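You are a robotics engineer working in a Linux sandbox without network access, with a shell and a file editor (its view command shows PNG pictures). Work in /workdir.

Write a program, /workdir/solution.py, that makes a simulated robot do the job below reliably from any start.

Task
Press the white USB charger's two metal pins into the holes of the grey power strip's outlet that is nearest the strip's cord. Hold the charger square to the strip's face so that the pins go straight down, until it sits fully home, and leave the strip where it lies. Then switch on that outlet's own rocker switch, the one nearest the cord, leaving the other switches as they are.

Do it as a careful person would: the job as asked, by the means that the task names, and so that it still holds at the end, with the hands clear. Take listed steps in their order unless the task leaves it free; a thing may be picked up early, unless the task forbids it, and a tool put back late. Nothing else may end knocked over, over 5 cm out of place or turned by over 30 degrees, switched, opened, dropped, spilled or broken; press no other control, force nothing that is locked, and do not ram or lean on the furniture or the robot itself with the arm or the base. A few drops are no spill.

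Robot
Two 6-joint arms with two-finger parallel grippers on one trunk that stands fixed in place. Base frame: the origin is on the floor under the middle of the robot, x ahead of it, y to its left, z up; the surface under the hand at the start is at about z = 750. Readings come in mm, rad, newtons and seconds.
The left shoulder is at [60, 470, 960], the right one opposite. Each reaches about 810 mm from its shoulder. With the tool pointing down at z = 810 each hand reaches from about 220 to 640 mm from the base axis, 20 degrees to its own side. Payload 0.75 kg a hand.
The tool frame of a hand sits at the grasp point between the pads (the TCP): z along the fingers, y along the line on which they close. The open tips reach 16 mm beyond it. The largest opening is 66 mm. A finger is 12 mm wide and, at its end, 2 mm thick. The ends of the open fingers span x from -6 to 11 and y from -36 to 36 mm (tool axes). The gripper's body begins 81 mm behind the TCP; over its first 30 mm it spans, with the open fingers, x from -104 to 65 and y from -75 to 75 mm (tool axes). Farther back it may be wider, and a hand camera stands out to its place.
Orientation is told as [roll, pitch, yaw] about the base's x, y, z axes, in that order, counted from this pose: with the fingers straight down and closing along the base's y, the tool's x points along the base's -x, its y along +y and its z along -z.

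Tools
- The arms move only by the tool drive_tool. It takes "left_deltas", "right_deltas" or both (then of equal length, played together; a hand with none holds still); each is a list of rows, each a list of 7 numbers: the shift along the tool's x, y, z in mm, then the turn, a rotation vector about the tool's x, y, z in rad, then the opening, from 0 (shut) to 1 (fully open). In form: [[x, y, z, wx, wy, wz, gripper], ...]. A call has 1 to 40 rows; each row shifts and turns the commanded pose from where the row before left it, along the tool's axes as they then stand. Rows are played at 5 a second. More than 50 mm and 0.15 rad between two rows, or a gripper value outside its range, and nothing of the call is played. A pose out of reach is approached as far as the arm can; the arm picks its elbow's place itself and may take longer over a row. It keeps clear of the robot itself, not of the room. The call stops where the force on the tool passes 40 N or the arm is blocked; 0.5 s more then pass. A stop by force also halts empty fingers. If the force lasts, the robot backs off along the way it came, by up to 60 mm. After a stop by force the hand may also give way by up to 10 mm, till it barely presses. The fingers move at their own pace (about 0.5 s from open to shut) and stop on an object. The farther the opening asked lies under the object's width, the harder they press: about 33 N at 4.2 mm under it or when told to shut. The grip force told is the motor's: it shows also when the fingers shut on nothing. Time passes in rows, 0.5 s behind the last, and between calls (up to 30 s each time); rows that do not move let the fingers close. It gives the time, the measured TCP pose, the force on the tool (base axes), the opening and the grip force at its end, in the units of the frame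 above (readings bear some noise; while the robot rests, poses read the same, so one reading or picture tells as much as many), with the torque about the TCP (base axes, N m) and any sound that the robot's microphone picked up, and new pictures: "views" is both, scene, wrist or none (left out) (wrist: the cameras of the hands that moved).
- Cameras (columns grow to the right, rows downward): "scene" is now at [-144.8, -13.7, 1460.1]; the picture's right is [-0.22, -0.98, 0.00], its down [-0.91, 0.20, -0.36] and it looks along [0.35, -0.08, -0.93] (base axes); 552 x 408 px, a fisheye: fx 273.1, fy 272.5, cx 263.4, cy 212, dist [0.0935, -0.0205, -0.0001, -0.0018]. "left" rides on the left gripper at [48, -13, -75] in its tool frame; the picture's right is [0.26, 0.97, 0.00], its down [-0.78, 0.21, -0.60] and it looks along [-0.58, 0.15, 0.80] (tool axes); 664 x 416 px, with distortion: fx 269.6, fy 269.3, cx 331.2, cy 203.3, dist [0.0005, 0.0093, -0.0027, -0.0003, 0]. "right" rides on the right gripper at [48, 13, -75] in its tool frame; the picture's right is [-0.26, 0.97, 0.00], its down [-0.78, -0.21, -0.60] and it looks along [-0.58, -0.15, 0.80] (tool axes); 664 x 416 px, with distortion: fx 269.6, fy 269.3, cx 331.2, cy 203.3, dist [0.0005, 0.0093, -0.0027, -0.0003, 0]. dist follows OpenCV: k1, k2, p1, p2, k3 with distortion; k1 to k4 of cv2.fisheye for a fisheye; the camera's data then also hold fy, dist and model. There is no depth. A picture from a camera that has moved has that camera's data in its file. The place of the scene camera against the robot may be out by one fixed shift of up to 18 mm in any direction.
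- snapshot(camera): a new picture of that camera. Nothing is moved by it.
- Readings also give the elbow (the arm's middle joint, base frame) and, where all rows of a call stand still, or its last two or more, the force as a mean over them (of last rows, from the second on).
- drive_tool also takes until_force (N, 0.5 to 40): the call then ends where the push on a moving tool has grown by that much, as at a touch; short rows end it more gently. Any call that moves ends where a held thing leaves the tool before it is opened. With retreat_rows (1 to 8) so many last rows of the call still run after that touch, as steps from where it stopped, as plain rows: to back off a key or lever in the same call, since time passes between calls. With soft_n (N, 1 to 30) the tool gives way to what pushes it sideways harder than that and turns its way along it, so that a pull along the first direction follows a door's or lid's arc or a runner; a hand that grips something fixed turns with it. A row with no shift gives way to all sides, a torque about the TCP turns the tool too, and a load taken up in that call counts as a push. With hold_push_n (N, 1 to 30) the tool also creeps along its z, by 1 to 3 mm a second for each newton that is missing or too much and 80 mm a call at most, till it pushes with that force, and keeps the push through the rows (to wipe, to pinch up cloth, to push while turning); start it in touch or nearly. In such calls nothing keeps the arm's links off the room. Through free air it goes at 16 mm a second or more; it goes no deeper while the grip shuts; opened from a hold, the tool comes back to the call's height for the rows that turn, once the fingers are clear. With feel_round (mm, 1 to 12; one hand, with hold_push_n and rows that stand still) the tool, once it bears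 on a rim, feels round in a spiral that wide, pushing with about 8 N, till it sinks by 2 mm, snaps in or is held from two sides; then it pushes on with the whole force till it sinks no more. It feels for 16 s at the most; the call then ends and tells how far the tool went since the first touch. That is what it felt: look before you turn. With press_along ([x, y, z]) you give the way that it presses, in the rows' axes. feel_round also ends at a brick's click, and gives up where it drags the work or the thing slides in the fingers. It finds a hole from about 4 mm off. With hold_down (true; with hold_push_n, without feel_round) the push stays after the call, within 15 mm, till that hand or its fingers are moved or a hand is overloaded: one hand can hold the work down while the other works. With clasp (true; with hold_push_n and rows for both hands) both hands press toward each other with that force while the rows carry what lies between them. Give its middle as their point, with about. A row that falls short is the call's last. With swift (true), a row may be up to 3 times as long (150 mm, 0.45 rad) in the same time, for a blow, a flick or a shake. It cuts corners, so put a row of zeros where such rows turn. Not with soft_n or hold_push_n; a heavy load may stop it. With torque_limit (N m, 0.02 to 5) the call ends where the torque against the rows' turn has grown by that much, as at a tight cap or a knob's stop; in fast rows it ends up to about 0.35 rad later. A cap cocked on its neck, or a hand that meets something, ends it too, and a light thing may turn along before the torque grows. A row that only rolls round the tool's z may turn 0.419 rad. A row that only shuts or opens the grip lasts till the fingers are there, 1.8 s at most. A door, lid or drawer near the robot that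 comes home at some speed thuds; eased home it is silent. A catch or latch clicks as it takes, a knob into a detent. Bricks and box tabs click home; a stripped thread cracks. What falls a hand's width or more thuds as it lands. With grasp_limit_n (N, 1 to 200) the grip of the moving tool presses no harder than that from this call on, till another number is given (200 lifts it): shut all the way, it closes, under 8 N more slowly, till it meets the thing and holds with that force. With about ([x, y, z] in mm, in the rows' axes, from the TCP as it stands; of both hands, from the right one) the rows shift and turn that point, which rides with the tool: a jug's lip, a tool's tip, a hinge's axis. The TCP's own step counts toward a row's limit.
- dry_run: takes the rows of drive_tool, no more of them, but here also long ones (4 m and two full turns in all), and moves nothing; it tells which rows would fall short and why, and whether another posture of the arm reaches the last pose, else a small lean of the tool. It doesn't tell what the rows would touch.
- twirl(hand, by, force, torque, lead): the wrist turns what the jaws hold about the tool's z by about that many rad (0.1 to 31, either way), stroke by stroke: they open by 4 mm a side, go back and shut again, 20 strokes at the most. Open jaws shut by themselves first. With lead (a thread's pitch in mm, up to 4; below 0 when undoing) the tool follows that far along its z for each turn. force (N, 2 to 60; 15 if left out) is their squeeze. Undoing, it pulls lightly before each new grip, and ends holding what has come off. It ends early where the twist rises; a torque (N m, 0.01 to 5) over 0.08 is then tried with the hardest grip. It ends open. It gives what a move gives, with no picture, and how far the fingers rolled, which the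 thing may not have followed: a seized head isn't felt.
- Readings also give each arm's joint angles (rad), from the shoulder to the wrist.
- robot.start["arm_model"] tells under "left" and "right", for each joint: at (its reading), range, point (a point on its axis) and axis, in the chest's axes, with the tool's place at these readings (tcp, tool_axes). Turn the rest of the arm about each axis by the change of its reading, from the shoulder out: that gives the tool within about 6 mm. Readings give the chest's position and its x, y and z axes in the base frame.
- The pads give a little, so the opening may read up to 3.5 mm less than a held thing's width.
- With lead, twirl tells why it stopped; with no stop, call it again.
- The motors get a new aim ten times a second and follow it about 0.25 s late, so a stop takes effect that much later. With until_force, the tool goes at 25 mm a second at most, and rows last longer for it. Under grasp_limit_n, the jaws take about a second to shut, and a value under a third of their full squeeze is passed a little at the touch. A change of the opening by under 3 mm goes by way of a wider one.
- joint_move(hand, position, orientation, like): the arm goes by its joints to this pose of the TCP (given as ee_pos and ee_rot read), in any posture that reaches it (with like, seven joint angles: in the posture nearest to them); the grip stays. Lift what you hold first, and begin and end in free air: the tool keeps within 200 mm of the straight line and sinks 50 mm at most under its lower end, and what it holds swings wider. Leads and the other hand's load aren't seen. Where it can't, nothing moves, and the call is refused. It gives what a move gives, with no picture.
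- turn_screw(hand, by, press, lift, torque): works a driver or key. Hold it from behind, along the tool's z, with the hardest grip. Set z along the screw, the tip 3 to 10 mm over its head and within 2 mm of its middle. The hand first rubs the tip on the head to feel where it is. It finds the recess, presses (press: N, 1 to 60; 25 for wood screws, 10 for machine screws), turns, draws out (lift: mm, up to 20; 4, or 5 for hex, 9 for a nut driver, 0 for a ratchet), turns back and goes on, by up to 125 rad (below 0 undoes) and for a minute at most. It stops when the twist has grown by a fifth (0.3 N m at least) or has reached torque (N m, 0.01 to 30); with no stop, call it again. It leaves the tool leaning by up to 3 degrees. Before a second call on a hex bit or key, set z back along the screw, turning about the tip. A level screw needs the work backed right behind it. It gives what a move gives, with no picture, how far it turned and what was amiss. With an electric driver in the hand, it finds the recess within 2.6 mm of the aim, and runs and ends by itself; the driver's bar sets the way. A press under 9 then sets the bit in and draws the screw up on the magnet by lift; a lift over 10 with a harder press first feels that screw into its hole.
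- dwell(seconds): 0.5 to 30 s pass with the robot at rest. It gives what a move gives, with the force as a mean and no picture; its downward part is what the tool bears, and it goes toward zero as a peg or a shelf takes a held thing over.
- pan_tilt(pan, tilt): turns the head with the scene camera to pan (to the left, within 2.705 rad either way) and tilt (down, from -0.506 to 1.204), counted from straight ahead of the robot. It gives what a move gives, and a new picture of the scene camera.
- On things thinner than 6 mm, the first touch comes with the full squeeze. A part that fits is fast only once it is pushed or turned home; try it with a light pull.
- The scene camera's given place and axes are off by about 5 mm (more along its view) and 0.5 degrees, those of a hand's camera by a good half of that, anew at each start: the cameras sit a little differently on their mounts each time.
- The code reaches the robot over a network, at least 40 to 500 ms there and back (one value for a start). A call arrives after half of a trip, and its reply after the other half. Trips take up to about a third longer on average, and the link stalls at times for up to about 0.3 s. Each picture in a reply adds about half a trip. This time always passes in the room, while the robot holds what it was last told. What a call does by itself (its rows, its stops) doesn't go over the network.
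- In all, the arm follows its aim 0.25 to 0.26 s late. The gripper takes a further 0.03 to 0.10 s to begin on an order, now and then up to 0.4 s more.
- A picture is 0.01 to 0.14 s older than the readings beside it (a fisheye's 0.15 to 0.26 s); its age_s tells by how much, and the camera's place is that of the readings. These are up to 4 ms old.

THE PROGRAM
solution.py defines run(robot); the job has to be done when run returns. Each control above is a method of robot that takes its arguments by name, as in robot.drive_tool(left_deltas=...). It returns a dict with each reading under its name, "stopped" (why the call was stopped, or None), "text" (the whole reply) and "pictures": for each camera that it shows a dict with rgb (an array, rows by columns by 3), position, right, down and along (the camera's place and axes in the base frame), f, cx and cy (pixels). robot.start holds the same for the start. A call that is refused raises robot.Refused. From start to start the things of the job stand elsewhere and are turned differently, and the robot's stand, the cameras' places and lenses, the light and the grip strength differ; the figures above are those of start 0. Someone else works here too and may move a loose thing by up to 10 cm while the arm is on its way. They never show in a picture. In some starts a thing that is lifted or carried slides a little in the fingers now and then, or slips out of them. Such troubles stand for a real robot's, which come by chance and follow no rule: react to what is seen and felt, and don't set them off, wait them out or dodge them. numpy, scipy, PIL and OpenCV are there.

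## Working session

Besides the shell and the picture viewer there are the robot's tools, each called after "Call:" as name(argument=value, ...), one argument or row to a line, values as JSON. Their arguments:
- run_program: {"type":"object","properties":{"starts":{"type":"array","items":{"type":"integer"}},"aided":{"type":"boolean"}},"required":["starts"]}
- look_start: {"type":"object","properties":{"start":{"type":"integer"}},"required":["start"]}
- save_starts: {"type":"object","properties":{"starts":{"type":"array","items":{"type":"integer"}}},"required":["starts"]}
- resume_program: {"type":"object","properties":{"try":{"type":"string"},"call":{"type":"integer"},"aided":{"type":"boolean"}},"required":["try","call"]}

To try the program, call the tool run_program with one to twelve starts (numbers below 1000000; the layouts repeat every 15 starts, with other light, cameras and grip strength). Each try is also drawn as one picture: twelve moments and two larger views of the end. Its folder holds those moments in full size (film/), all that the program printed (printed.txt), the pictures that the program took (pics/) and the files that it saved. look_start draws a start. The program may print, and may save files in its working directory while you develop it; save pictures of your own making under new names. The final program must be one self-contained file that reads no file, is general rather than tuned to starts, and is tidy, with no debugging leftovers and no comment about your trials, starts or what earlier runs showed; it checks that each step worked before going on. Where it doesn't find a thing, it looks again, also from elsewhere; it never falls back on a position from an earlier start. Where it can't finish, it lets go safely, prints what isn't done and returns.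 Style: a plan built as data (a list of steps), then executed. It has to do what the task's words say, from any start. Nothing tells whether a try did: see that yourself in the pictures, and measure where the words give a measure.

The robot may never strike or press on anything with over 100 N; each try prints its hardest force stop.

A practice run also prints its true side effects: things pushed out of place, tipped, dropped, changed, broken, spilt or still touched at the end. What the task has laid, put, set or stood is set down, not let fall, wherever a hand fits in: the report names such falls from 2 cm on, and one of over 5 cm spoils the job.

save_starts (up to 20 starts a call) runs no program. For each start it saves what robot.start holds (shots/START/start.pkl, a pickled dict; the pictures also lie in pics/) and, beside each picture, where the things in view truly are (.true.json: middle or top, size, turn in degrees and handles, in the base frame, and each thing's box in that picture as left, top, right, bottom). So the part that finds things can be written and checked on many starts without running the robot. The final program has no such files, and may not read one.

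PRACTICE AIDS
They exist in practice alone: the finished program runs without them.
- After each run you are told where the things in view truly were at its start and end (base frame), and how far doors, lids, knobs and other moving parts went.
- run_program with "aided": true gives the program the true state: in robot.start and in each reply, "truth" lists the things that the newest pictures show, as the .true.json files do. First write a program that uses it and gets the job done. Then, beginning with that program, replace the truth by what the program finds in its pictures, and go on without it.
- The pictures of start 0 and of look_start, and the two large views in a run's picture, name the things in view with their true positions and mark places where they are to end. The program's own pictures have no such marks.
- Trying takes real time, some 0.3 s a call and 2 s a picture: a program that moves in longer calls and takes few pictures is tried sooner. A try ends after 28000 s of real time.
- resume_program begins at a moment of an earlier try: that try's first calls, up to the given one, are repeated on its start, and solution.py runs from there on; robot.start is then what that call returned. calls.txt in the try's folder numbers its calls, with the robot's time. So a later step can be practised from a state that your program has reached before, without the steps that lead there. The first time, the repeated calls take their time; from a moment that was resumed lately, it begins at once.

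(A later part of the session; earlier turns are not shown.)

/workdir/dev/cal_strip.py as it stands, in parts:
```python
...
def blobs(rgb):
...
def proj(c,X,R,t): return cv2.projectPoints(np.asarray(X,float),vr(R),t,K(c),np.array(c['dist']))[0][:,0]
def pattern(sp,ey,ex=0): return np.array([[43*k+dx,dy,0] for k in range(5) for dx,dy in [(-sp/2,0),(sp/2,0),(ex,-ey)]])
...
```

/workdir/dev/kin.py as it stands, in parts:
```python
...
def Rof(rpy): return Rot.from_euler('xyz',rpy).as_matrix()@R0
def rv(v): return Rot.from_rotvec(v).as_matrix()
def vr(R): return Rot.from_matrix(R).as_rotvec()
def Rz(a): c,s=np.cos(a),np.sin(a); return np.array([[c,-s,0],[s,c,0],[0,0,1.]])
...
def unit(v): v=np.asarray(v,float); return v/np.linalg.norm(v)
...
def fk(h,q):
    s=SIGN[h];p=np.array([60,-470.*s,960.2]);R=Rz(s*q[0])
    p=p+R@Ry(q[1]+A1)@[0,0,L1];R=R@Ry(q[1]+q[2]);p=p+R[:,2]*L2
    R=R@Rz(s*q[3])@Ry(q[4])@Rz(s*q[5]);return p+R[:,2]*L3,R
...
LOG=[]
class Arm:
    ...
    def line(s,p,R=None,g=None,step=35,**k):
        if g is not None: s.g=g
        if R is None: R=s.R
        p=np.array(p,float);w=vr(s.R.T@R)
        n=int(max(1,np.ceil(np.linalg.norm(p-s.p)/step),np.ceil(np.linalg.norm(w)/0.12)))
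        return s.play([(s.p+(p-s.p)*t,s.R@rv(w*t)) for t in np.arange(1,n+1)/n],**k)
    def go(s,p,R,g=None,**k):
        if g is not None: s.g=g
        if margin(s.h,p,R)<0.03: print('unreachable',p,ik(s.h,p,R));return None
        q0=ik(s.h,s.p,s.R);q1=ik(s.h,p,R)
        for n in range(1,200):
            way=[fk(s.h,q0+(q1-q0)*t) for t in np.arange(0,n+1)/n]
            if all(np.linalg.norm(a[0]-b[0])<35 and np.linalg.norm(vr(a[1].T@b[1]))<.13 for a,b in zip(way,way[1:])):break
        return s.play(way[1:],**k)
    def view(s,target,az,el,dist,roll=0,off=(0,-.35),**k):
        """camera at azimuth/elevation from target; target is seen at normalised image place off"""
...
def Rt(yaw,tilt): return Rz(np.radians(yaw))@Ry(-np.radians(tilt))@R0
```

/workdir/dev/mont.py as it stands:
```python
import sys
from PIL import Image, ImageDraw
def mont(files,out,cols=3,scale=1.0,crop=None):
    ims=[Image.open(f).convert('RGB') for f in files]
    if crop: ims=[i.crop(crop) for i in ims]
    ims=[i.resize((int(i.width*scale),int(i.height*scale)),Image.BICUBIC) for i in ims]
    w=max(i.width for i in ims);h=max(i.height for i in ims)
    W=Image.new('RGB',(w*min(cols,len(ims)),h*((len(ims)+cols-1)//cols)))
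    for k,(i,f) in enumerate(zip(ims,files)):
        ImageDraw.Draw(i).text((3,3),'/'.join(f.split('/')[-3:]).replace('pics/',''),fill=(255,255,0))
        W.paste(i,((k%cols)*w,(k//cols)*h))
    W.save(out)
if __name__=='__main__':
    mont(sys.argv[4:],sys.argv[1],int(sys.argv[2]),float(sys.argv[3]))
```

View /workdir/pics/a.png

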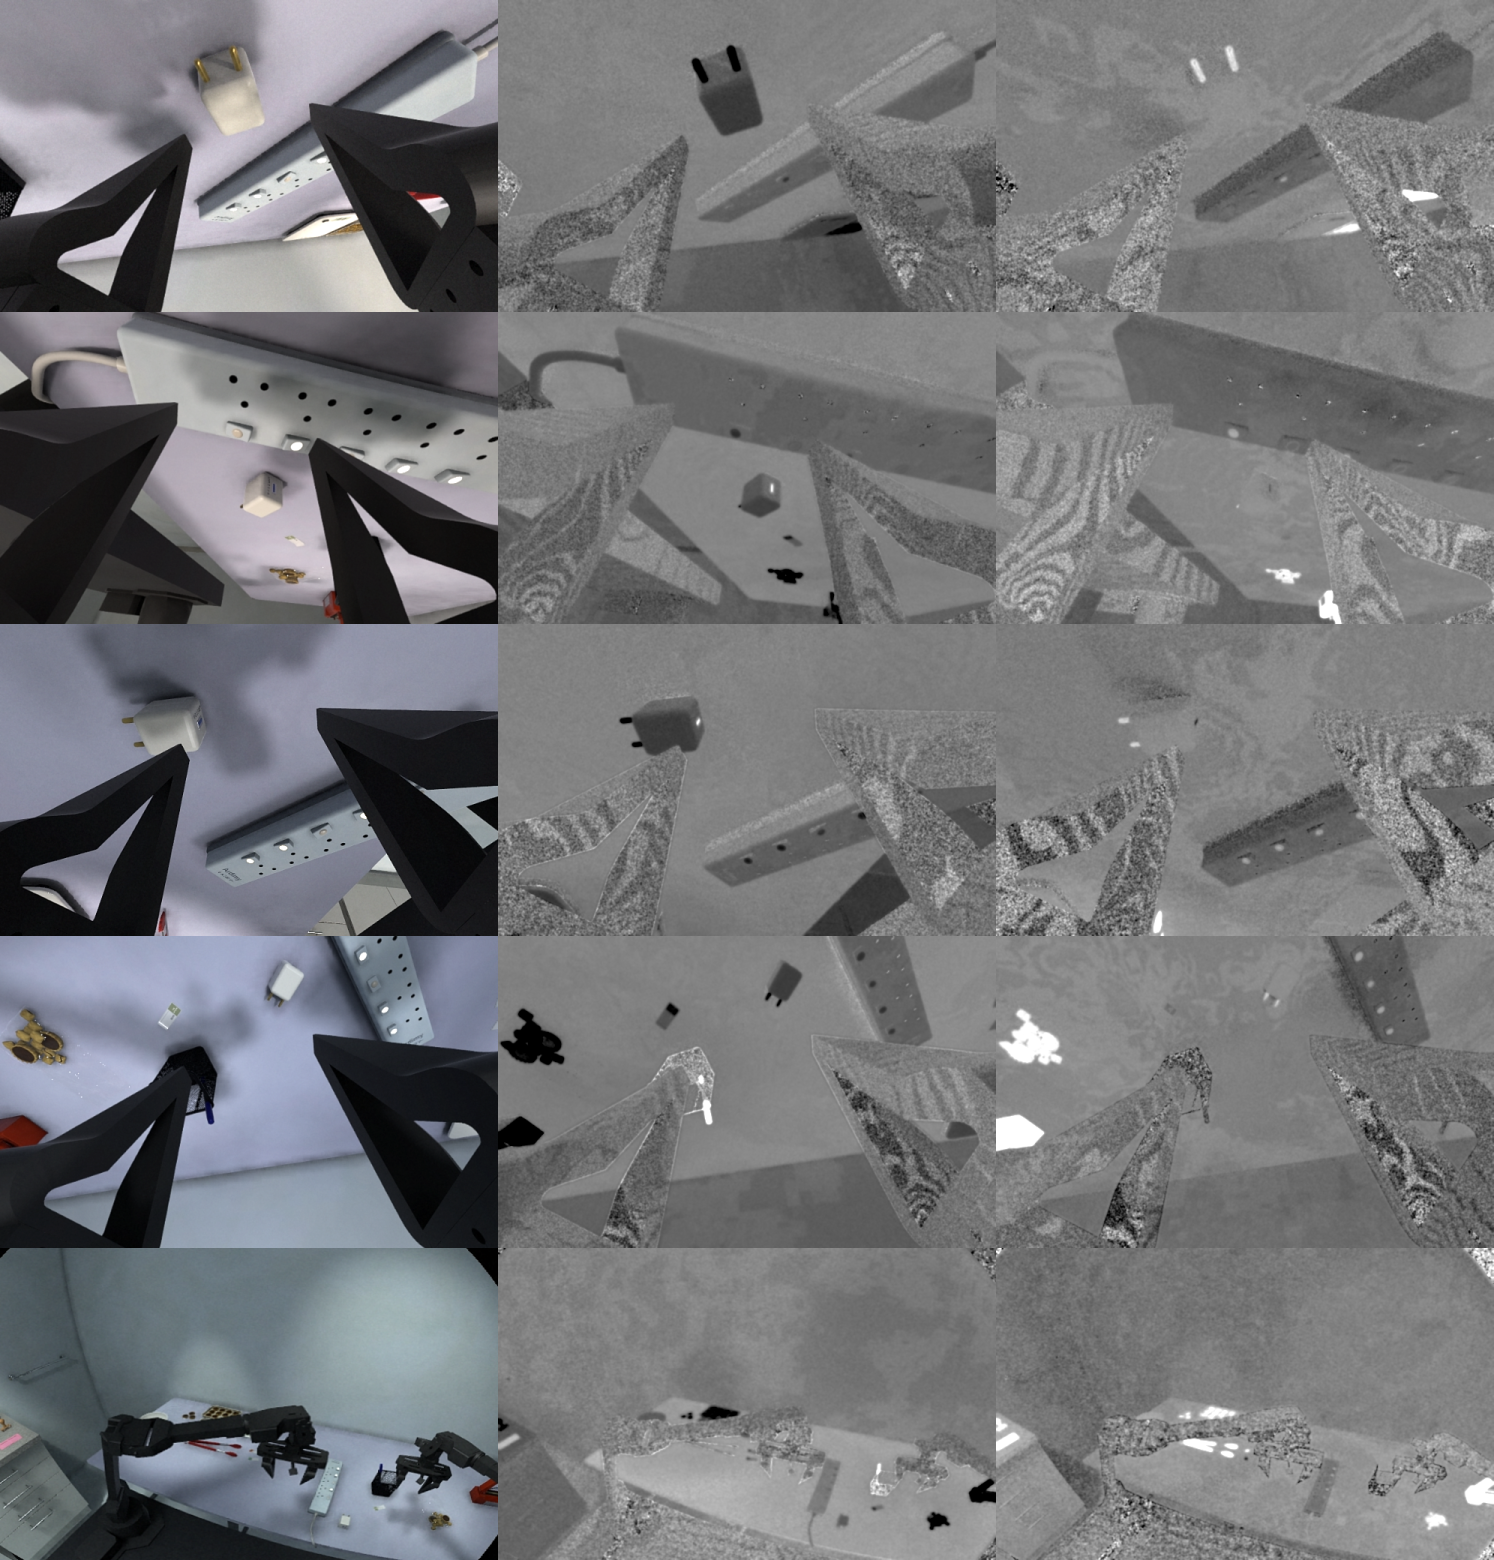

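```bash
cd /workdir; cat > dev/cal_charger.py <<'EOF'
import sys; sys.path.insert(0,'/workdir/dev')
from kin import *
import cv2,itertools
from scipy.optimize import least_squares
from scipy.ndimage import map_coordinates, gaussian_filter1d
np.set_printoptions(precision=2,suppress=True,linewidth=200)
def project(c,X):
    x,y=X[...,0]/X[...,2],X[...,1]/X[...,2];k1,k2,p1,p2,k3=c['dist'];r=x*x+y*y;s=1+r*(k1+r*(k2+r*k3))
    return np.stack([c['f']*(x*s+2*p1*x*y+p2*(r+2*x*x))+c['cx'],c['fy']*(y*s+p1*(r+2*y*y)+2*p2*x*y)+c['cy']],-1)
i=np.arange(400)+.5;ph=np.arccos(1-2*i/400);th=np.pi*(1+5**.5)*i
SPH=np.c_[np.cos(th)*np.sin(ph),np.sin(th)*np.sin(ph),np.cos(ph)]
def parts(g):
    wx,wy,Lb,e,r,Lp,rp=g
    half=np.array([wx,wy,Lb])/2;mid=np.array([0,-e,Lb/2])
    body=mid+np.sign(SPH)*(half-r)+r*SPH
    pins=[np.array([s*9.5,0,0])+rp*SPH*np.where(SPH[:,2:]<0,1,[1,1,0])+np.where(SPH[:,2:]<0,[0,0,rp-Lp],0) for s in (-1,1)]
    return [body]+pins,mid,half,r
def outline(c,R,t,g):
    P,mid,half,r=parts(g);eye=-R.T@t;out=[];hulls=[]
    for k,X in enumerate(P):
        u=project(c,X@R.T+t);h=cv2.convexHull(u.astype(np.float32),returnPoints=False)[:,0];h2=np.roll(h,-1)
        hulls.append(u[h]);d=u[h2]-u[h];l=np.linalg.norm(d,axis=1);cum=np.r_[0,np.cumsum(l)]
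        s=np.arange(0,cum[-1],2. if k==0 else 1.);j=np.searchsorted(cum,s,'right')-1;f=((s-cum[j])/l[j])[:,None]
        Y=X[h[j]]*(1-f)+X[h2[j]]*f;n=np.c_[d[j,1],-d[j,0]]/l[j,None]
        ok=np.ones(len(Y),bool)
        if k:
            ray=Y[:,None]+(eye-Y)[:,None]/np.linalg.norm(eye-Y,axis=1)[:,None,None]*np.arange(0,60,1.)[None,:,None]
            q=np.abs(ray-mid)-(half-r);sd=np.linalg.norm(np.maximum(q,0),axis=2)-r
            ok=sd.min(1)>0.8
        out.append([h[j],h2[j],f,n,ok,Y])
    ub=project(c,out[0][5]@R.T+t)
    for H in hulls[1:]:
        out[0][4]&=np.array([cv2.pointPolygonTest(H.astype(np.float32),(float(a),float(b)),True)<-2.5 for a,b in ub])
    return [[a[o[4]] for a in o] for o in out],hulls
def prep(c):
    im=c['rgb'].astype(np.float32);s=cv2.GaussianBlur(im,(0,0),.7)+4
    W=np.log(s[...,0]/s[...,2]);Lm=s.mean(2);W-=np.median(W[:150][Lm[:150]>50])
    c['W']=W;c['L']=Lm;c['im']=im
def measure(c,u,n,k,w):
    ss=np.arange(-w-3,w+3.01,.25);P=u[:,None]+n[:,None]*ss[None,:,None];co=[P[...,1],P[...,0]]
    W=map_coordinates(c['W'],co,order=1,mode='nearest');Lm=map_coordinates(c['L'],co,order=1,mode='nearest')
    p=np.clip(W/.1,0,1) if k==0 else np.clip((W-.2)/.25,0,1)
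    G=-gaussian_filter1d(p,4,axis=1,order=1)*4;G[:,abs(ss)>w]=0;j=G.argmax(1);ok=(G.max(1)>.1)&(Lm.min(1)>36)
    if w<=2:
        C=np.stack([map_coordinates(c['im'][...,q],co,order=1,mode='nearest') for q in range(3)],-1)
        D=gaussian_filter1d(C,2.5,axis=1,order=1);M=np.linalg.norm(D,axis=2)+3*abs(D[...,0]-D[...,2])
        M[abs(ss[None]-ss[j][:,None])>1.5]=0;j=M.argmax(1)
    return u+n*ss[j][:,None],ok
def collect(c,R,t,g,w):
    O,_=outline(c,R,t,g);res=[]
    for k,(a,b,f,n,ok,Y) in enumerate(O):
        if len(Y)==0: continue
        e,ok=measure(c,project(c,Y@R.T+t),n,k,w);res.append((k,a[ok],b[ok],f[ok],n[ok],e[ok]))
    return res
def resid(c,x,g,M):
    P=parts(g)[0];R=rv(x[:3])
    return np.concatenate([((project(c,(P[k][a]*(1-f)+P[k][b]*f)@R.T+x[3:])-e)*n).sum(1) for k,a,b,f,n,e in M])
g=np.array([32,38,36,8,4,17,2.]);views=[]
for run,h,az,sel in [('003_start2','right',[-142]*4+[-135]*3,None),('002_start0','right',[17]*5,None),('003_start2','left',[-135]*1,None)]:
    L=[r for r in pickle.load(open(f'/workdir/runs/{run}/log.pkl','rb')) if r.get('pictures') and h in r['pictures']]
    for r,a in zip(L,az):
        c=r['pictures'][h];prep(c);cen=np.array([t for t in r['truth'] if t['name']=='USB charger'][0]['centre'])
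        d=np.array([np.cos(np.radians(a)),np.sin(np.radians(a)),0]);Rw=np.c_[np.cross([0,0,1],-d),[0,0,1],-d]
        Rc=Rot.from_matrix(np.c_[c['right'],c['down'],c['along']]).as_matrix();R=Rc.T@Rw;t=Rc.T@(cen-c['position'])-R@[0,-8,9.5]
        m=((c['W']>.06)&(c['L']>45)).astype(np.uint8);m=cv2.morphologyEx(m,cv2.MORPH_OPEN,np.ones((5,5)))
        n,lab,st,ce=cv2.connectedComponentsWithStats(m);u=project(c,t+R@[0,-8,18]);j=1+np.argmin(np.linalg.norm(ce[1:]-u,axis=1)+1e3*(st[1:,4]<300))
        t[:2]+=(ce[j]-u)/c['f']*t[2];x=np.r_[vr(R),t];x0=x.copy()
        for w in [8,8,6,4,4,3,2,2]:
            M=collect(c,rv(x[:3]),x[3:],g,w);x=least_squares(lambda v:np.r_[resid(c,v,g,M),(v-x0)/[.05,.05,.05,8,8,8]],x,loss='soft_l1').x
        views.append([c,x,x0])
for it in range(6):
    Ms=[collect(c,rv(x[:3]),x[3:],g,2 if it>1 else 4) for c,x,_ in views]
    def f(v): return np.concatenate([np.r_[resid(c,v[7+6*i:13+6*i],v[:7],Ms[i]),(v[7+6*i:13+6*i]-x0)/[.1,.1,.1,30,30,30]] for i,(c,x,x0) in enumerate(views)])
    s=least_squares(f,np.r_[g,np.concatenate([v[1] for v in views])],loss='cauchy',f_scale=.5,max_nfev=15);g=s.x[:7]
    for i,v in enumerate(views): v[1]=s.x[7+6*i:13+6*i]
    print(g,np.median(abs(s.fun)))
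tiles=[]
for c,x,_ in views[:12]:
    R,t=rv(x[:3]),x[3:];O,H=outline(c,R,t,g);u=project(c,t+R@[0,-8,9]);Z=3;o=np.round(u-[60,60])
    im=cv2.warpAffine(np.clip(c['im']*1.5,0,255).astype(np.uint8),np.array([[Z,0,-o[0]*Z],[0,Z,-o[1]*Z]],float),(120*Z,120*Z),flags=cv2.INTER_CUBIC)
    for q in O:
        for p in project(c,q[5]@R.T+t): cv2.circle(im,tuple(np.round((p-o)*Z).astype(int)),0,(255,0,0),-1)
    tiles.append(im)
cv2.imwrite('/workdir/pics/a.png',np.vstack([np.hstack(tiles[i:i+4]) for i in (0,4,8)])[...,::-1])
EOF
time python3 dev/cal_charger.py
```

```text
[31.98 39.74 37.08  7.06  5.11 15.76  1.83] 0.262670175493004
[31.84 38.99 38.77  6.72  5.53 13.33  1.83] 0.2517897356245718
[31.81 38.85 38.88  6.84  5.51 13.47  1.74] 0.2863100957487468
[31.91 38.12 39.93  6.6   5.53 13.06  1.74] 0.23612655487659465
[31.82 38.11 39.79  6.61  5.43 13.04  1.75] 0.23962105149582033
[31.92 38.19 40.1   6.57  5.59 12.94  1.75] 0.24245278481484434
real	0m25.100s
user	0m32.268s
sys	0m0.300s
```

View /workdir/pics/a.png

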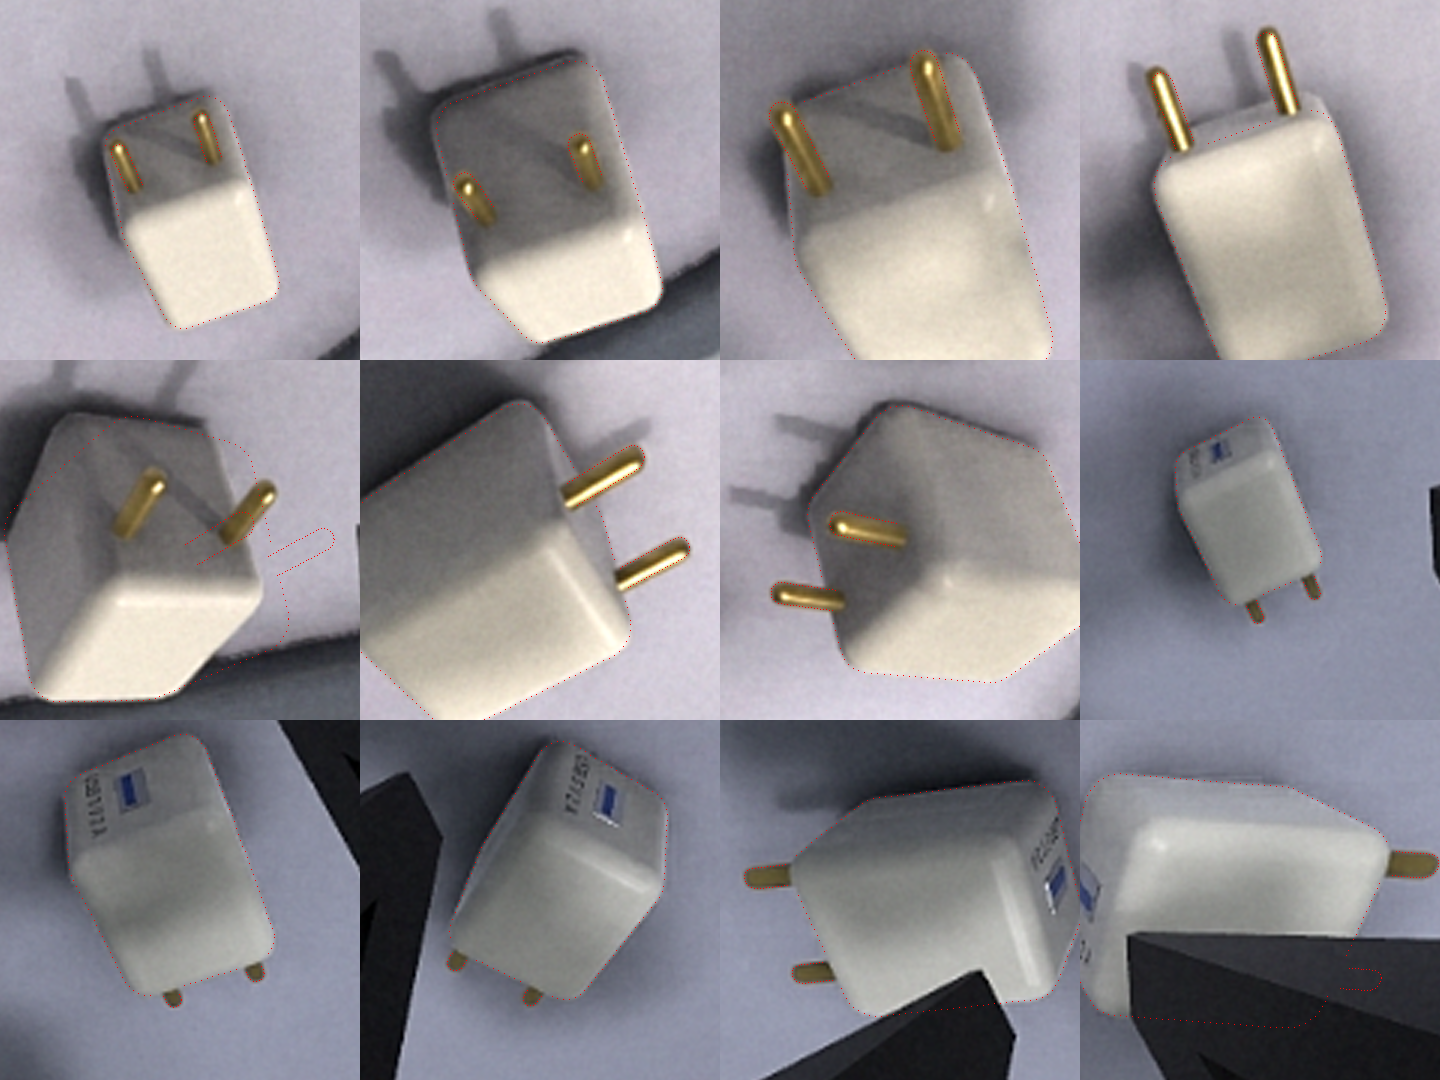

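```bash
cd /workdir
cat dev/kin.py > solution.py; cat >> solution.py <<'EOF'
def run(robot):
    T={t['name']:t for t in robot.start['truth']}
    sw=np.array(T['fifth outlet switch']['centre'])
    R=Arm(robot,'right');L=Arm(robot,'left')
    robot.pan_tilt(pan=0,tilt=1.0)
    L.go([330,330,1030],Rt(0,0))
    p=np.array([400,-140,900.])
    R.go(p,Rt(0,0),g=0.5)
    L.view(p+[0,0,80],90,5,330,off=(0,-.2))
    for y in [45,90,180,-90]:
        R.go(p,Rt(y,0))
        LOG.append(dict(R.last,pictures=robot.snapshot(camera='left')['pictures']))
    R.g=0.0;R.line(R.p,views='both');R.g=0.5;R.line(R.p,views='wrist');R.g=1.0;R.line(R.p,views='wrist')
    R.go([300,-400,1030],Rt(0,0))
    o=sw+[45,40,0]
    for az,el,d in [(180,60,220),(140,45,170),(90,45,150),(90,75,190),(60,35,150),(120,30,150),(-170,40,170),(100,55,260)]:
        L.view(o,az,el,d)
    L.g=0.0;L.line(L.p,views='wrist');L.g=0.5;L.line(L.p,views='wrist');L.g=1.0
    o=sw+[0,37,0]
    L.go(o+[0,0,70],Rt(-90,50),views='wrist')
    for d in [[0,0,-10],[0,0,-10],[3,0,0],[3,0,0],[-3,0,0],[-3,0,0],[0,3,0],[0,3,0],[0,-3,0],[0,-3,0],[0,0,10],[0,0,10]]:
        L.line(L.p+d,views='wrist')
    L.go([300,330,1030],Rt(0,0),views='both')
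    pickle.dump(LOG,open('log.pkl','wb'))
EOF
```

```text
(no output)
```

Call:
run_program(
  starts=[12],
  aided=true,
)

```text
start 12: the program ran to its end; ended at 91 s after 40 calls; force stops 0; side effects: none; picture: runs/004_start12/film.png
truly, at the start (base frame, mm): USB charger middle [498.0, -59.0, 769.0], turned 9.0 degrees; power strip middle [416.0, 96.0, 766.0], turned 86.0 degrees; fifth outlet switch middle [335.0, 83.0, 784.0], turned to -11.0 degrees (shut -11.0, open 11.0); sealer arm middle [572.0, -753.0, 920.0], turned to -0.0 degrees (shut 0.0, open 70.0); pillow biscuit middle [393.0, -556.0, 755.0], turned -102.0 degrees; chocolate tart middle [410.0, -532.0, 766.0], turned -33.0 degrees; pillow biscuit middle [399.0, -536.0, 755.0], turned -68.0 degrees; pillow biscuit middle [418.0, -539.0, 755.0], turned -11.0 degrees; pillow biscuit middle [384.0, -517.0, 755.0], turned -3.0 degrees; pillow biscuit middle [384.0, -506.0, 765.0], turned 32.0 degrees; pillow biscuit middle [404.0, -510.0, 755.0], turned 20.0 degrees; pillow biscuit middle [434.0, -520.0, 755.0], turned -60.0 degrees; pillow biscuit middle [382.0, -500.0, 755.0], turned 27.0 degrees; pillow biscuit middle [390.0, -484.0, 767.0], turned 23.0 degrees; pillow biscuit middle [421.0, -505.0, 755.0], turned -2.0 degrees; pillow biscuit middle [377.0, -485.0, 755.0], turned 16.0 degrees
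truly, at the end (base frame, mm): USB charger middle [498.0, -59.0, 769.0], turned 9.0 degrees; power strip middle [416.0, 96.0, 766.0], turned 86.0 degrees; fifth outlet switch middle [335.0, 83.0, 784.0], turned to -11.0 degrees (shut -11.0, open 11.0); pillow biscuit middle [390.0, -484.0, 767.0], turned 23.0 degrees; pillow biscuit middle [359.0, -479.0, 755.0], turned -69.0 degrees; pillow biscuit middle [377.0, -485.0, 755.0], turned 16.0 degrees; pillow biscuit middle [384.0, -506.0, 765.0], turned 32.0 degrees; pillow biscuit middle [382.0, -500.0, 755.0], turned 27.0 degrees; chocolate tart middle [403.0, -482.0, 756.0], turned -72.0 degrees; pillow biscuit middle [384.0, -517.0, 755.0], turned -3.0 degrees; pillow biscuit middle [404.0, -510.0, 755.0], turned 20.0 degrees; chocolate tart middle [410.0, -532.0, 766.0], turned -33.0 degrees; pillow biscuit middle [421.0, -505.0, 755.0], turned -2.0 degrees; pillow biscuit middle [437.0, -496.0, 755.0], turned -52.0 degrees; pillow biscuit middle [399.0, -536.0, 755.0], turned -68.0 degrees; pillow biscuit middle [434.0, -520.0, 755.0], turned -60.0 degrees
truly, parts that move: fifth outlet switch turns from -11 (shut) to 11 (open) degrees: -11 at the start, -11 to -11 on the way, -11 at the end; sealer arm turns from 0 (shut) to 70 (open) degrees: -0 at the start, -0 to -0 on the way, -0 at the end; third outlet switch turns from -11 (shut) to 11 (open) degrees: -11 at the start, -11 to -11 on the way, -11 at the end; sealer outlet switch turns from -11 (shut) to 11 (open) degrees: 11 at the start, 11 to 11 on the way, 11 at the end; second outlet switch turns from -11 (shut) to 11 (open) degrees: 11 at the start, 11 to 11 on the way, 11 at the end; first outlet switch turns from -11 (shut) to 11 (open) degrees: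 11 at the start, 11 to 11 on the way, 11 at the end
 None [ 0.576  0.161  1.847  0.326  1.018 -1.002] gap 66.0
left t 67.2 p [371.3 202.7 931.3] err [-1.3 -0.  -8.7] [ 0.44  1.13 -0.16] F [3.0, -3.0, -6.7] None [ 0.572  0.161  1.843  0.333  1.023 -1.016] gap 0.0
left t 68.6 p [371.5 202.7 931.7] err [-1.1 -0.  -8.3] [ 0.38  1.12 -0.16] F [5.7, -4.0, -4.5] None [ 0.572  0.161  1.841  0.333  1.023 -1.016] gap 33.0
left t 71.2 p [337.2 116.5 863.2] err [ 2.2 -3.5  9.2] [-0.6  -0.51 -0.08] F [3.0, 0.4, 6.1] None [ 0.625  0.33   2.138  1.506  0.675 -2.217] gap 66.0
left t 72.4 p [337.  116.6 852.1] err [ 2.  -3.4  8.1] [-0.71 -0.43 -0.17] F [1.2, -0.2, 6.5] None [ 0.625  0.36   2.142  1.548  0.675 -2.271] gap 66.0
left t 73.6 p [336.8 116.9 842.4] err [ 1.8 -3.1  8.4] [-0.59 -0.44 -0.17] F [3.4, 0.7, 6.0] None [ 0.625  0.389  2.145  1.587  0.675 -2.321] gap 66.0
left t 74.8 p [336.7 118.4 839.3] err [-1.3 -1.6  5.3] [-0.19 -0.26 -0.28] F [-9.9, 5.3, 4.9] None [ 0.621  0.394  2.143  1.578  0.675 -2.318] gap 66.0
left t 76.0 p [340.2 119.5 838.3] err [-0.8 -0.5  4.3] [-0.02 -0.26 -0.22] F [-10.8, 5.9, 5.3] None [ 0.614  0.4    2.136  1.567  0.675 -2.311] gap 66.0
left t 77.2 p [340.4 119.1 838.5] err [ 2.4 -0.9  4.5] [-0.13 -0.18 -0.08] F [0.5, 1.3, 3.6] None [ 0.614  0.4    2.136  1.571  0.675 -2.311] gap 66.0
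left t 78.4 p [337.4 118.5 837.5] err [ 2.4 -1.5  3.5] [-0.19  0.04  0.06] F [6.0, -1.3, 0.9] None [ 0.62   0.4    2.143  1.583  0.675 -2.318] gap 66.0
left t 79.6 p [335.5 120.4 835.7] err [ 0.5 -2.6  1.7] [ 0.04  0.07 -0.21] F [4.3, -5.1, 0.3] None [ 0.618  0.4    2.15   1.583  0.675 -2.325] gap 66.0
left t 80.8 p [335.8 123.6 834. ] err [ 0.8 -2.4  0. ] [ 0.21  0.15 -0.07] F [5.2, -5.2, -1.1] None [ 0.613  0.4    2.157  1.585  0.675 -2.332] gap 66.0
left t 82.0 p [335.4 123.4 834. ] err [0.4 0.4 0. ] [ 0.21  0.15 -0.07] F [-0.5, 0.9, 0.5] None [ 0.613  0.4    2.157  1.585  0.675 -2.332] gap 66.0
left t 83.2 p [333.4 120.9 834.6] err [-1.6  0.9  0.6] [ 0.04  0.33 -0.12] F [-4.0, 4.1, 1.6] None [ 0.621  0.4    2.157  1.59   0.675 -2.328] gap 66.0
left t 84.4 p [331.6 122.  833.5] err [ -3.4   2.  -10.5] [ 0.77  1.31 -0.22] F [-0.6, 0.6, -9.4] None [ 0.621  0.398  2.154  1.557  0.675 -2.288] gap 66.0
left t 85.6 p [331.9 122.3 843.6] err [ -3.1   2.3 -10.4] [ 0.88  1.24 -0.13] F [-0.2, 0.4, -9.3] None [ 0.621  0.37   2.152  1.517  0.675 -2.238] gap 66.0
left t 91.4 p [ 299.3  328.2 1023.7] err [-0.7 -1.8 -6.3] [ 0.    1.09 -0.4 ] F [1.7, -1.8, -8.9] None [ 0.527 -0.246  1.958  0.01   1.447  0.517] gap 66.0
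```

```bash
cd /workdir; cat > dev/shape.py <<'EOF'
import sys; sys.path.insert(0,'/workdir/dev')
from kin import *
import cv2
L=pickle.load(open('/workdir/runs/004_start12/log.pkl','rb'))
S=[r for r in L if r.get('pictures') and 'left' in r['pictures']][:5]
tiles=[]
for r in S:
    c=r['pictures']['left'];Rc=np.c_[c['right'],c['down'],c['along']];R=Rof(r['right_ee_rot']);p=np.array(r['right_ee_pos'])
    v=c['position']-p;v[2]=0;v=unit(v);side=np.cross([0,0,1],v)
    a,b=np.meshgrid(np.arange(-150,150,.7),np.arange(290,-50,-.7))
    X=p+a[...,None]*side+b[...,None]*np.array([0,0,1.])
    u=cv2.projectPoints((X.reshape(-1,3)-c['position'])@Rc,np.zeros(3),np.zeros(3),np.array([[c['f'],0,c['cx']],[0,c['fy'],c['cy']],[0,0,1]]),c['dist'])[0].reshape(*a.shape,2).astype(np.float32)
    im=(255*(cv2.remap(c['rgb'],u[...,0],u[...,1],cv2.INTER_CUBIC)/200.).clip(0,1)**.6).astype(np.uint8)
    for k in range(-100,101,50): x=int((k+150)/.7);cv2.line(im,(x,0),(x,8),(255,255,0));cv2.putText(im,str(k),(x-10,20),0,.35,(255,255,0))
    for k in range(0,290,50): y=int((290-k)/.7);cv2.line(im,(0,y),(8,y),(255,255,0));cv2.putText(im,str(k),(10,y),0,.35,(255,255,0))
    cv2.drawMarker(im,(int(150/.7),int(290/.7)),(255,0,0),0,10)
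    cv2.putText(im,'right='+str(np.round(R.T@side,1)),(100,480),0,.4,(255,255,0))
    tiles.append(im)
cv2.imwrite('/workdir/pics/a.png',np.vstack([np.hstack(tiles[:3]),np.hstack(tiles[3:]+[0*im])])[...,::-1])
EOF
python3 dev/shape.py; cd runs/004_start12/pics; ls *.png | tr '\n' ' '
```

```text
000_left.png 000_right.png 000_scene.png 001_scene.png 005_left.png 008_left.png 010_left.png 013_left.png 016_left.png 017_right.png 017_scene.png 018_right.png 019_right.png 022_left.png 023_left.png 025_left.png 026_left.png 027_left.png 029_left.png 030_left.png 032_left.png 033_left.png 035_left.png 036_left.png 037_left.png 039_left.png 040_left.png 041_left.png 042_left.png 043_left.png 045_left.png 046_left.png 047_left.png 048_left.png 049_left.png 051_left.png 052_left.png 052_scene.png 
```

View /workdir/pics/a.png

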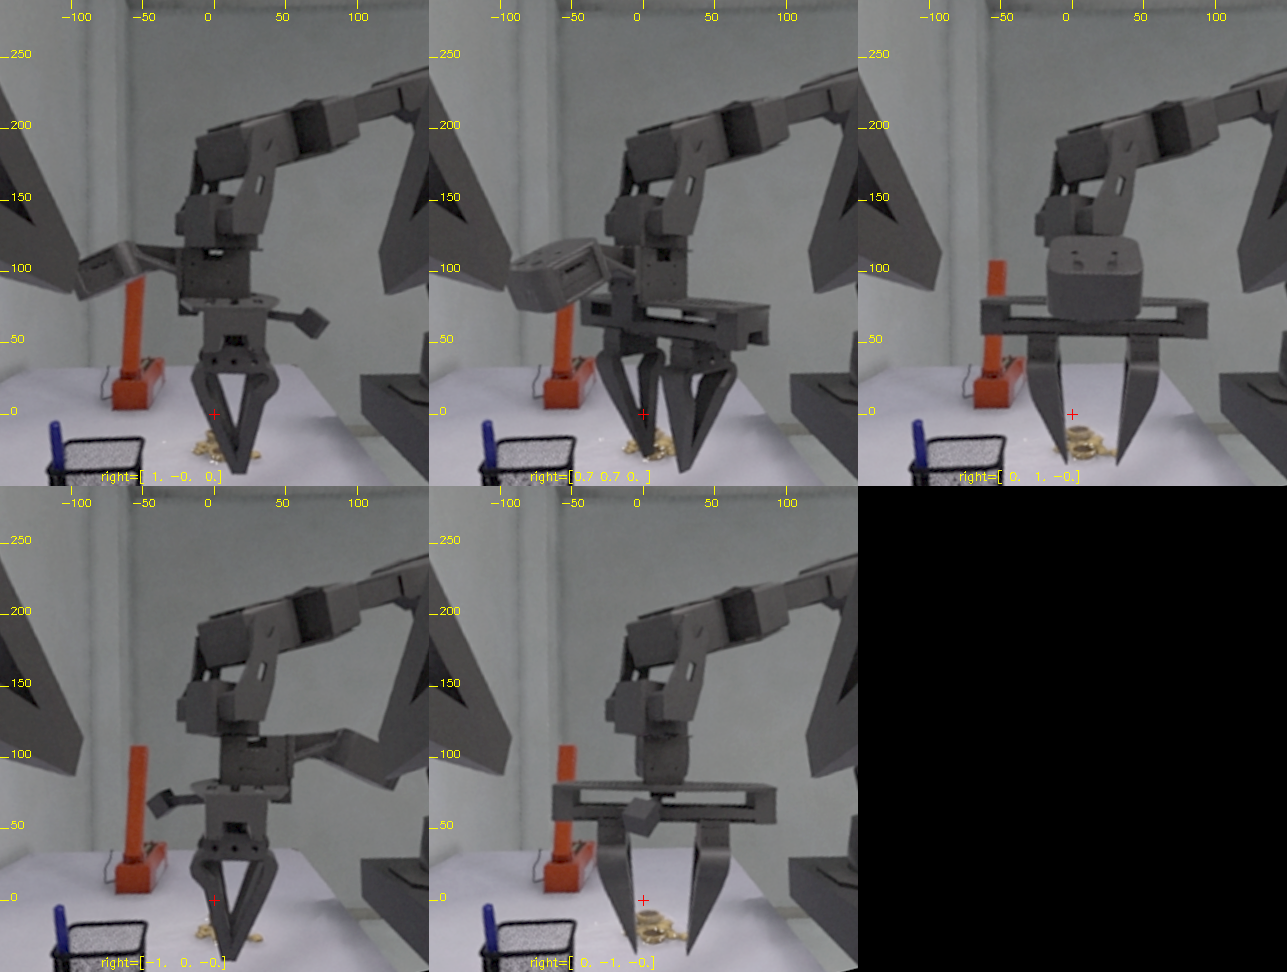

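```bash
cd /workdir
cd runs/004_start12/pics; python3 /workdir/dev/mont.py /workdir/pics/a.png 2 0.9 017_right.png 035_left.png 039_left.png 052_scene.png; cd /workdir; cat > dev/errmodel.py <<'EOF'
import sys; sys.path.insert(0,'/workdir/dev')
exec(open('/workdir/dev/cal_strip.py').read().split("a=np.radians(69-90)")[0])
run,yaw,sw=sys.argv[1],float(sys.argv[2]),eval(sys.argv[3])
L=[r for r in pickle.load(open(f'/workdir/runs/{run}/log.pkl','rb')) if r.get('pictures') and 'left' in r['pictures']]
Rs=Rz(np.radians(yaw-90));ps=np.array(sw)+Rs@[0,37,0];X=pattern(19,15);data=[]
def pj(c,X,R,t):
    Y=X@R.T[...,:,:]+t; return Y[...,:2]/Y[...,2:]*c['f']+[c['cx'],c['cy']]
prev=None
for r in L:
    c=r['pictures']['left'];B=blobs(c['rgb']);Rc=Rot.from_matrix(np.c_[c['right'],c['down'],c['along']]).as_matrix()
    if len(B)<5 or c['along'][2]>0.2: continue
    R=Rc.T@Rs;t=Rc.T@(ps-c['position']);rng=np.random.default_rng(0);N=30000
    dR=Rot.from_rotvec(rng.normal(0,.045,(N,3))).as_matrix();dt=rng.normal(0,6,(N,3))
    Y=np.einsum('nij,kj->nki',dR,X@R.T+t)+dt[:,None];u=Y[...,:2]/Y[...,2:]*c['f']+[c['cx'],c['cy']]
    m=np.ones((416,664),np.uint8);m[B[:,1].round().astype(int),B[:,0].round().astype(int)]=0;DT=cv2.distanceTransform(m,cv2.DIST_L2,5)
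    sc=np.minimum(DT[u[...,1].round().clip(0,415).astype(int),u[...,0].round().clip(0,663).astype(int)],7).sum(1)
    best=None
    for k in np.argsort(sc)[:15]:
        R1,t1=dR[k]@R,dR[k]@t+dt[k]
        for thr in [9,6,4,2,1.5]:
            uu=proj(c,X,R1,t1);D=np.linalg.norm(uu[:,None]-B[None,:,:2],axis=2);mm=D.min(1)<thr;j=D.argmin(1)
            if mm.sum()<5: break
            s=least_squares(lambda v:(proj(c,X[mm],rv(v[:3]),v[3:])-B[j[mm],:2]).ravel(),np.r_[vr(R1),t1]);R1,t1=rv(s.x[:3]),s.x[3:]
        else:
            q=mm.sum()-np.std(s.fun)-np.linalg.norm(ps-Rs@R1.T@t1-c['position'])/15
            if best is None or q>best[0]: best=(q,mm.sum(),R1,t1,np.std(s.fun))
    if best is None: continue
    _,n,R1,t1,e=best
    Rtrue=Rs@R1.T;ptrue=ps-Rtrue@t1;Rt_=Rof(r['left_ee_rot']);pt=np.array(r['left_ee_pos'])
    E=Rtrue@Rc.T;tcp=ptrue+E@(pt-c['position'])
    print(r['time'],n,round(e,2),'rot',np.degrees(vr(E)),'in tool',np.degrees(Rt_.T@vr(E)),'cam',ptrue-c['position'],'tcp',tcp-pt,'tool',Rt_.T@(tcp-pt))
    if e<.5: data.append((np.delete(r['left_joint angles'],2),Rtrue,ptrue,Rt_.T@Rc,Rt_.T@(c['position']-pt)))
def f(v):
    out=[]
    for q,Rtr,ptr,Rm,pm in data:
        p,R=fk('left',q+v[:6]);out+=[p+R@(pm+v[6:9])-ptr,np.degrees(vr(R@Rm@Rtr.T))*2]
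    return np.r_[np.concatenate(out),v[:6]*10,v[6:]*.1]
s=least_squares(f,np.zeros(9));print(np.degrees(s.x[:6]),s.x[6:]);print(s.fun[:-9].reshape(-1,6)*[1,1,1,.5,.5,.5])
EOF
python3 dev/errmodel.py 004_start12 86 "[335,83,783]"
```

```text
43.4 15 0.04 rot [-0.42  1.38 -0.74] in tool [0.6  1.4  0.55] cam [-1.72  5.41  3.68] tcp [-3.16  4.13  2.09] tool [ 2.73  3.91 -2.95]
45.8 15 0.05 rot [-0.35  0.24 -0.07] in tool [ 0.41 -0.06 -0.12] cam [2.04 6.51 2.03] tcp [1.79 6.15 2.04] tool [ 1.52  5.6  -3.39]
48.4 15 0.04 rot [-1.81 -0.19 -0.39] in tool [-0.03 -1.78  0.55] cam [6.14 3.83 1.96] tcp [5.73 2.47 4.48] tool [ 0.17  5.4  -5.47]
50.6 15 0.04 rot [-1.51  1.42 -1.23] in tool [ 1.35 -1.46  1.36] cam [4.83 3.54 2.65] tcp [1.95 1.44 3.78] tool [ 1.57  1.65 -3.87]
53.2 14 0.05 rot [-2.78 -0.28 -0.35] in tool [-1.15 -2.13  1.44] cam [7.14 0.89 2.19] tcp [ 6.8  -0.19  5.75] tool [-0.79  5.56 -6.92]
56.2 12 0.17 rot [-0.91 -0.9   0.21] in tool [-0.4  -1.22  0.17] cam [6.56 6.15 1.59] tcp [7.17 5.99 3.51] tool [-1.07  8.9  -4.4 ]
61.4 14 0.06 rot [0.79 1.26 0.19] in tool [-0.92  1.15  0.3 ] cam [-1.89  6.34  0.65] tcp [-2.76  7.12 -0.82] tool [ 1.83  7.43 -0.69]
65.6 14 0.03 rot [-2.02  0.24 -0.88] in tool [ 0.8  -1.89  0.84] cam [4.11 4.91 1.84] tcp [2.83 2.66 4.15] tool [ 0.85  2.82 -4.86]
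67.2 15 0.04 rot [-1.9   0.27 -0.94] in tool [ 0.82 -1.76  0.88] cam [4.53 4.65 2.09] tcp [3.15 2.52 4.26] tool [ 0.63  3.09 -4.94]
68.6 15 0.04 rot [-1.97  0.31 -0.97] in tool [ 0.88 -1.83  0.89] cam [4.81 4.91 2.01] tcp [3.36 2.71 4.26] tool [ 0.77  3.33 -5.01]
71.2 8 0.06 rot [-1.62 -1.16  0.54] in tool [-1.16 -1.62  0.55] cam [8.   3.83 1.6 ] tcp [9.   3.72 4.38] tool [-0.95  9.03 -5.62]
72.4 9 0.04 rot [-1.63 -1.19  0.56] in tool [-1.2  -1.62  0.56] cam [8.32 3.77 1.74] tcp [9.36 3.68 4.54] tool [-1.11  9.39 -5.7 ]
73.6 12 0.05 rot [-1.54 -1.22  0.61] in tool [-1.26 -1.53  0.55] cam [8.26 3.79 1.62] tcp [9.36 3.72 4.29] tool [-0.88  9.38 -5.57]
74.8 12 0.04 rot [-1.58 -1.18  0.6 ] in tool [-1.23 -1.57  0.52] cam [8.52 3.99 1.68] tcp [9.63 3.89 4.4 ] tool [-0.83  9.63 -5.81]
76.0 13 0.06 rot [-1.52 -1.17  0.57] in tool [-1.2  -1.51  0.53] cam [8.17 3.97 1.85] tcp [9.24 3.87 4.46] tool [-0.88  9.24 -5.83]
77.2 13 0.06 rot [-1.53 -1.2   0.59] in tool [-1.23 -1.52  0.55] cam [8.18 3.83 1.9 ] tcp [9.27 3.73 4.54] tool [-1.06  9.28 -5.77]
78.4 13 0.05 rot [-1.55 -1.19  0.6 ] in tool [-1.22 -1.56  0.53] cam [8.51 3.83 1.8 ] tcp [9.62 3.74 4.49] tool [-1.07  9.62 -5.74]
79.6 14 0.15 rot [-1.66 -1.25  0.68] in tool [-1.33 -1.65  0.52] cam [8.25 3.74 1.29] tcp [9.51 3.64 4.15] tool [-0.83  9.49 -5.49]
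80.8 14 0.07 rot [-1.53 -1.21  0.59] in tool [-1.23 -1.53  0.54] cam [8.49 3.81 1.67] tcp [9.6  3.7  4.32] tool [-0.92  9.59 -5.64]
82.0 14 0.06 rot [-1.55 -1.21  0.61] in tool [-1.25 -1.55  0.54] cam [8.36 3.79 1.63] tcp [9.5  3.68 4.31] tool [-0.93  9.49 -5.62]
83.2 14 0.32 rot [-1.7  -1.25  0.79] in tool [-1.4  -1.71  0.46] cam [8.28 3.72 1.32] tcp [9.69 3.64 4.26] tool [-0.95  9.65 -5.58]
84.4 14 0.28 rot [-1.74 -1.19  0.72] in tool [-1.3  -1.75  0.46] cam [8.38 3.62 1.14] tcp [9.72 3.47 4.11] tool [-0.99  9.61 -5.49]
85.6 12 0.04 rot [-1.59 -1.12  0.53] in tool [-1.11 -1.6   0.52] cam [8.3  3.74 1.71] tcp [9.33 3.56 4.42] tool [-1.15  9.22 -5.73]
91.4 6 0.03 rot [-1.71  1.48 -1.75] in tool [1.68 1.47 1.78] cam [0.48 5.48 6.64] tcp [-1.16  1.81  5.13] tool [ 1.27  1.8  -5.11]
[-0.8  -0.02 -0.1   2.15  0.53 -2.61] [ 2.09  2.15 -2.68]
[[ 0.45 -0.5  -0.12  0.12  0.15 -0.02]
 [ 0.24  0.46 -0.22  0.41  0.29 -0.08]
 [ 0.06 -0.17  0.46  0.23  0.21 -0.08]
 [ 0.43  0.18  0.52  0.11  0.29  0.02]
 [-0.14  0.56 -0.53  0.28  0.09 -0.04]
 [-0.59 -0.87  0.1   0.21  0.05  0.15]
 [ 0.27  0.07 -0.36  0.33  0.28  0.03]
 [ 0.19 -0.8   0.88  0.51  0.3  -0.05]
 [-0.44 -0.17 -0.04  0.42  0.38 -0.06]
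 [-0.48 -0.76  0.21  0.48  0.25 -0.04]
 [ 0.46 -0.13  0.39  0.22  0.   -0.08]
 [ 0.02 -0.14  0.55  0.32 -0.04 -0.02]
 [ 0.1  -0.17 -0.28  0.17 -0.02 -0.02]
 [ 0.64 -0.31  0.36  0.14 -0.13  0.  ]
 [ 0.41  0.12 -0.2   0.16 -0.08  0.11]
 [ 0.47  0.43 -0.16  0.19 -0.05  0.14]
 [ 0.2   0.17 -0.1   0.19 -0.04 -0.03]
 [ 0.71  0.39  0.4   0.29 -0.    0.02]
 [-0.07 -0.08  0.08  0.18 -0.07  0.09]
 [ 0.46  0.14  0.12  0.2  -0.06  0.08]
 [ 0.28  0.17  0.24  0.4   0.06 -0.12]
 [ 0.15  0.27  0.76  0.38 -0.03 -0.07]
 [ 0.1  -0.06 -0.3   0.2   0.02 -0.03]
 [-3.13 -2.05 -1.51 -0.02 -0.04  0.14]]
```

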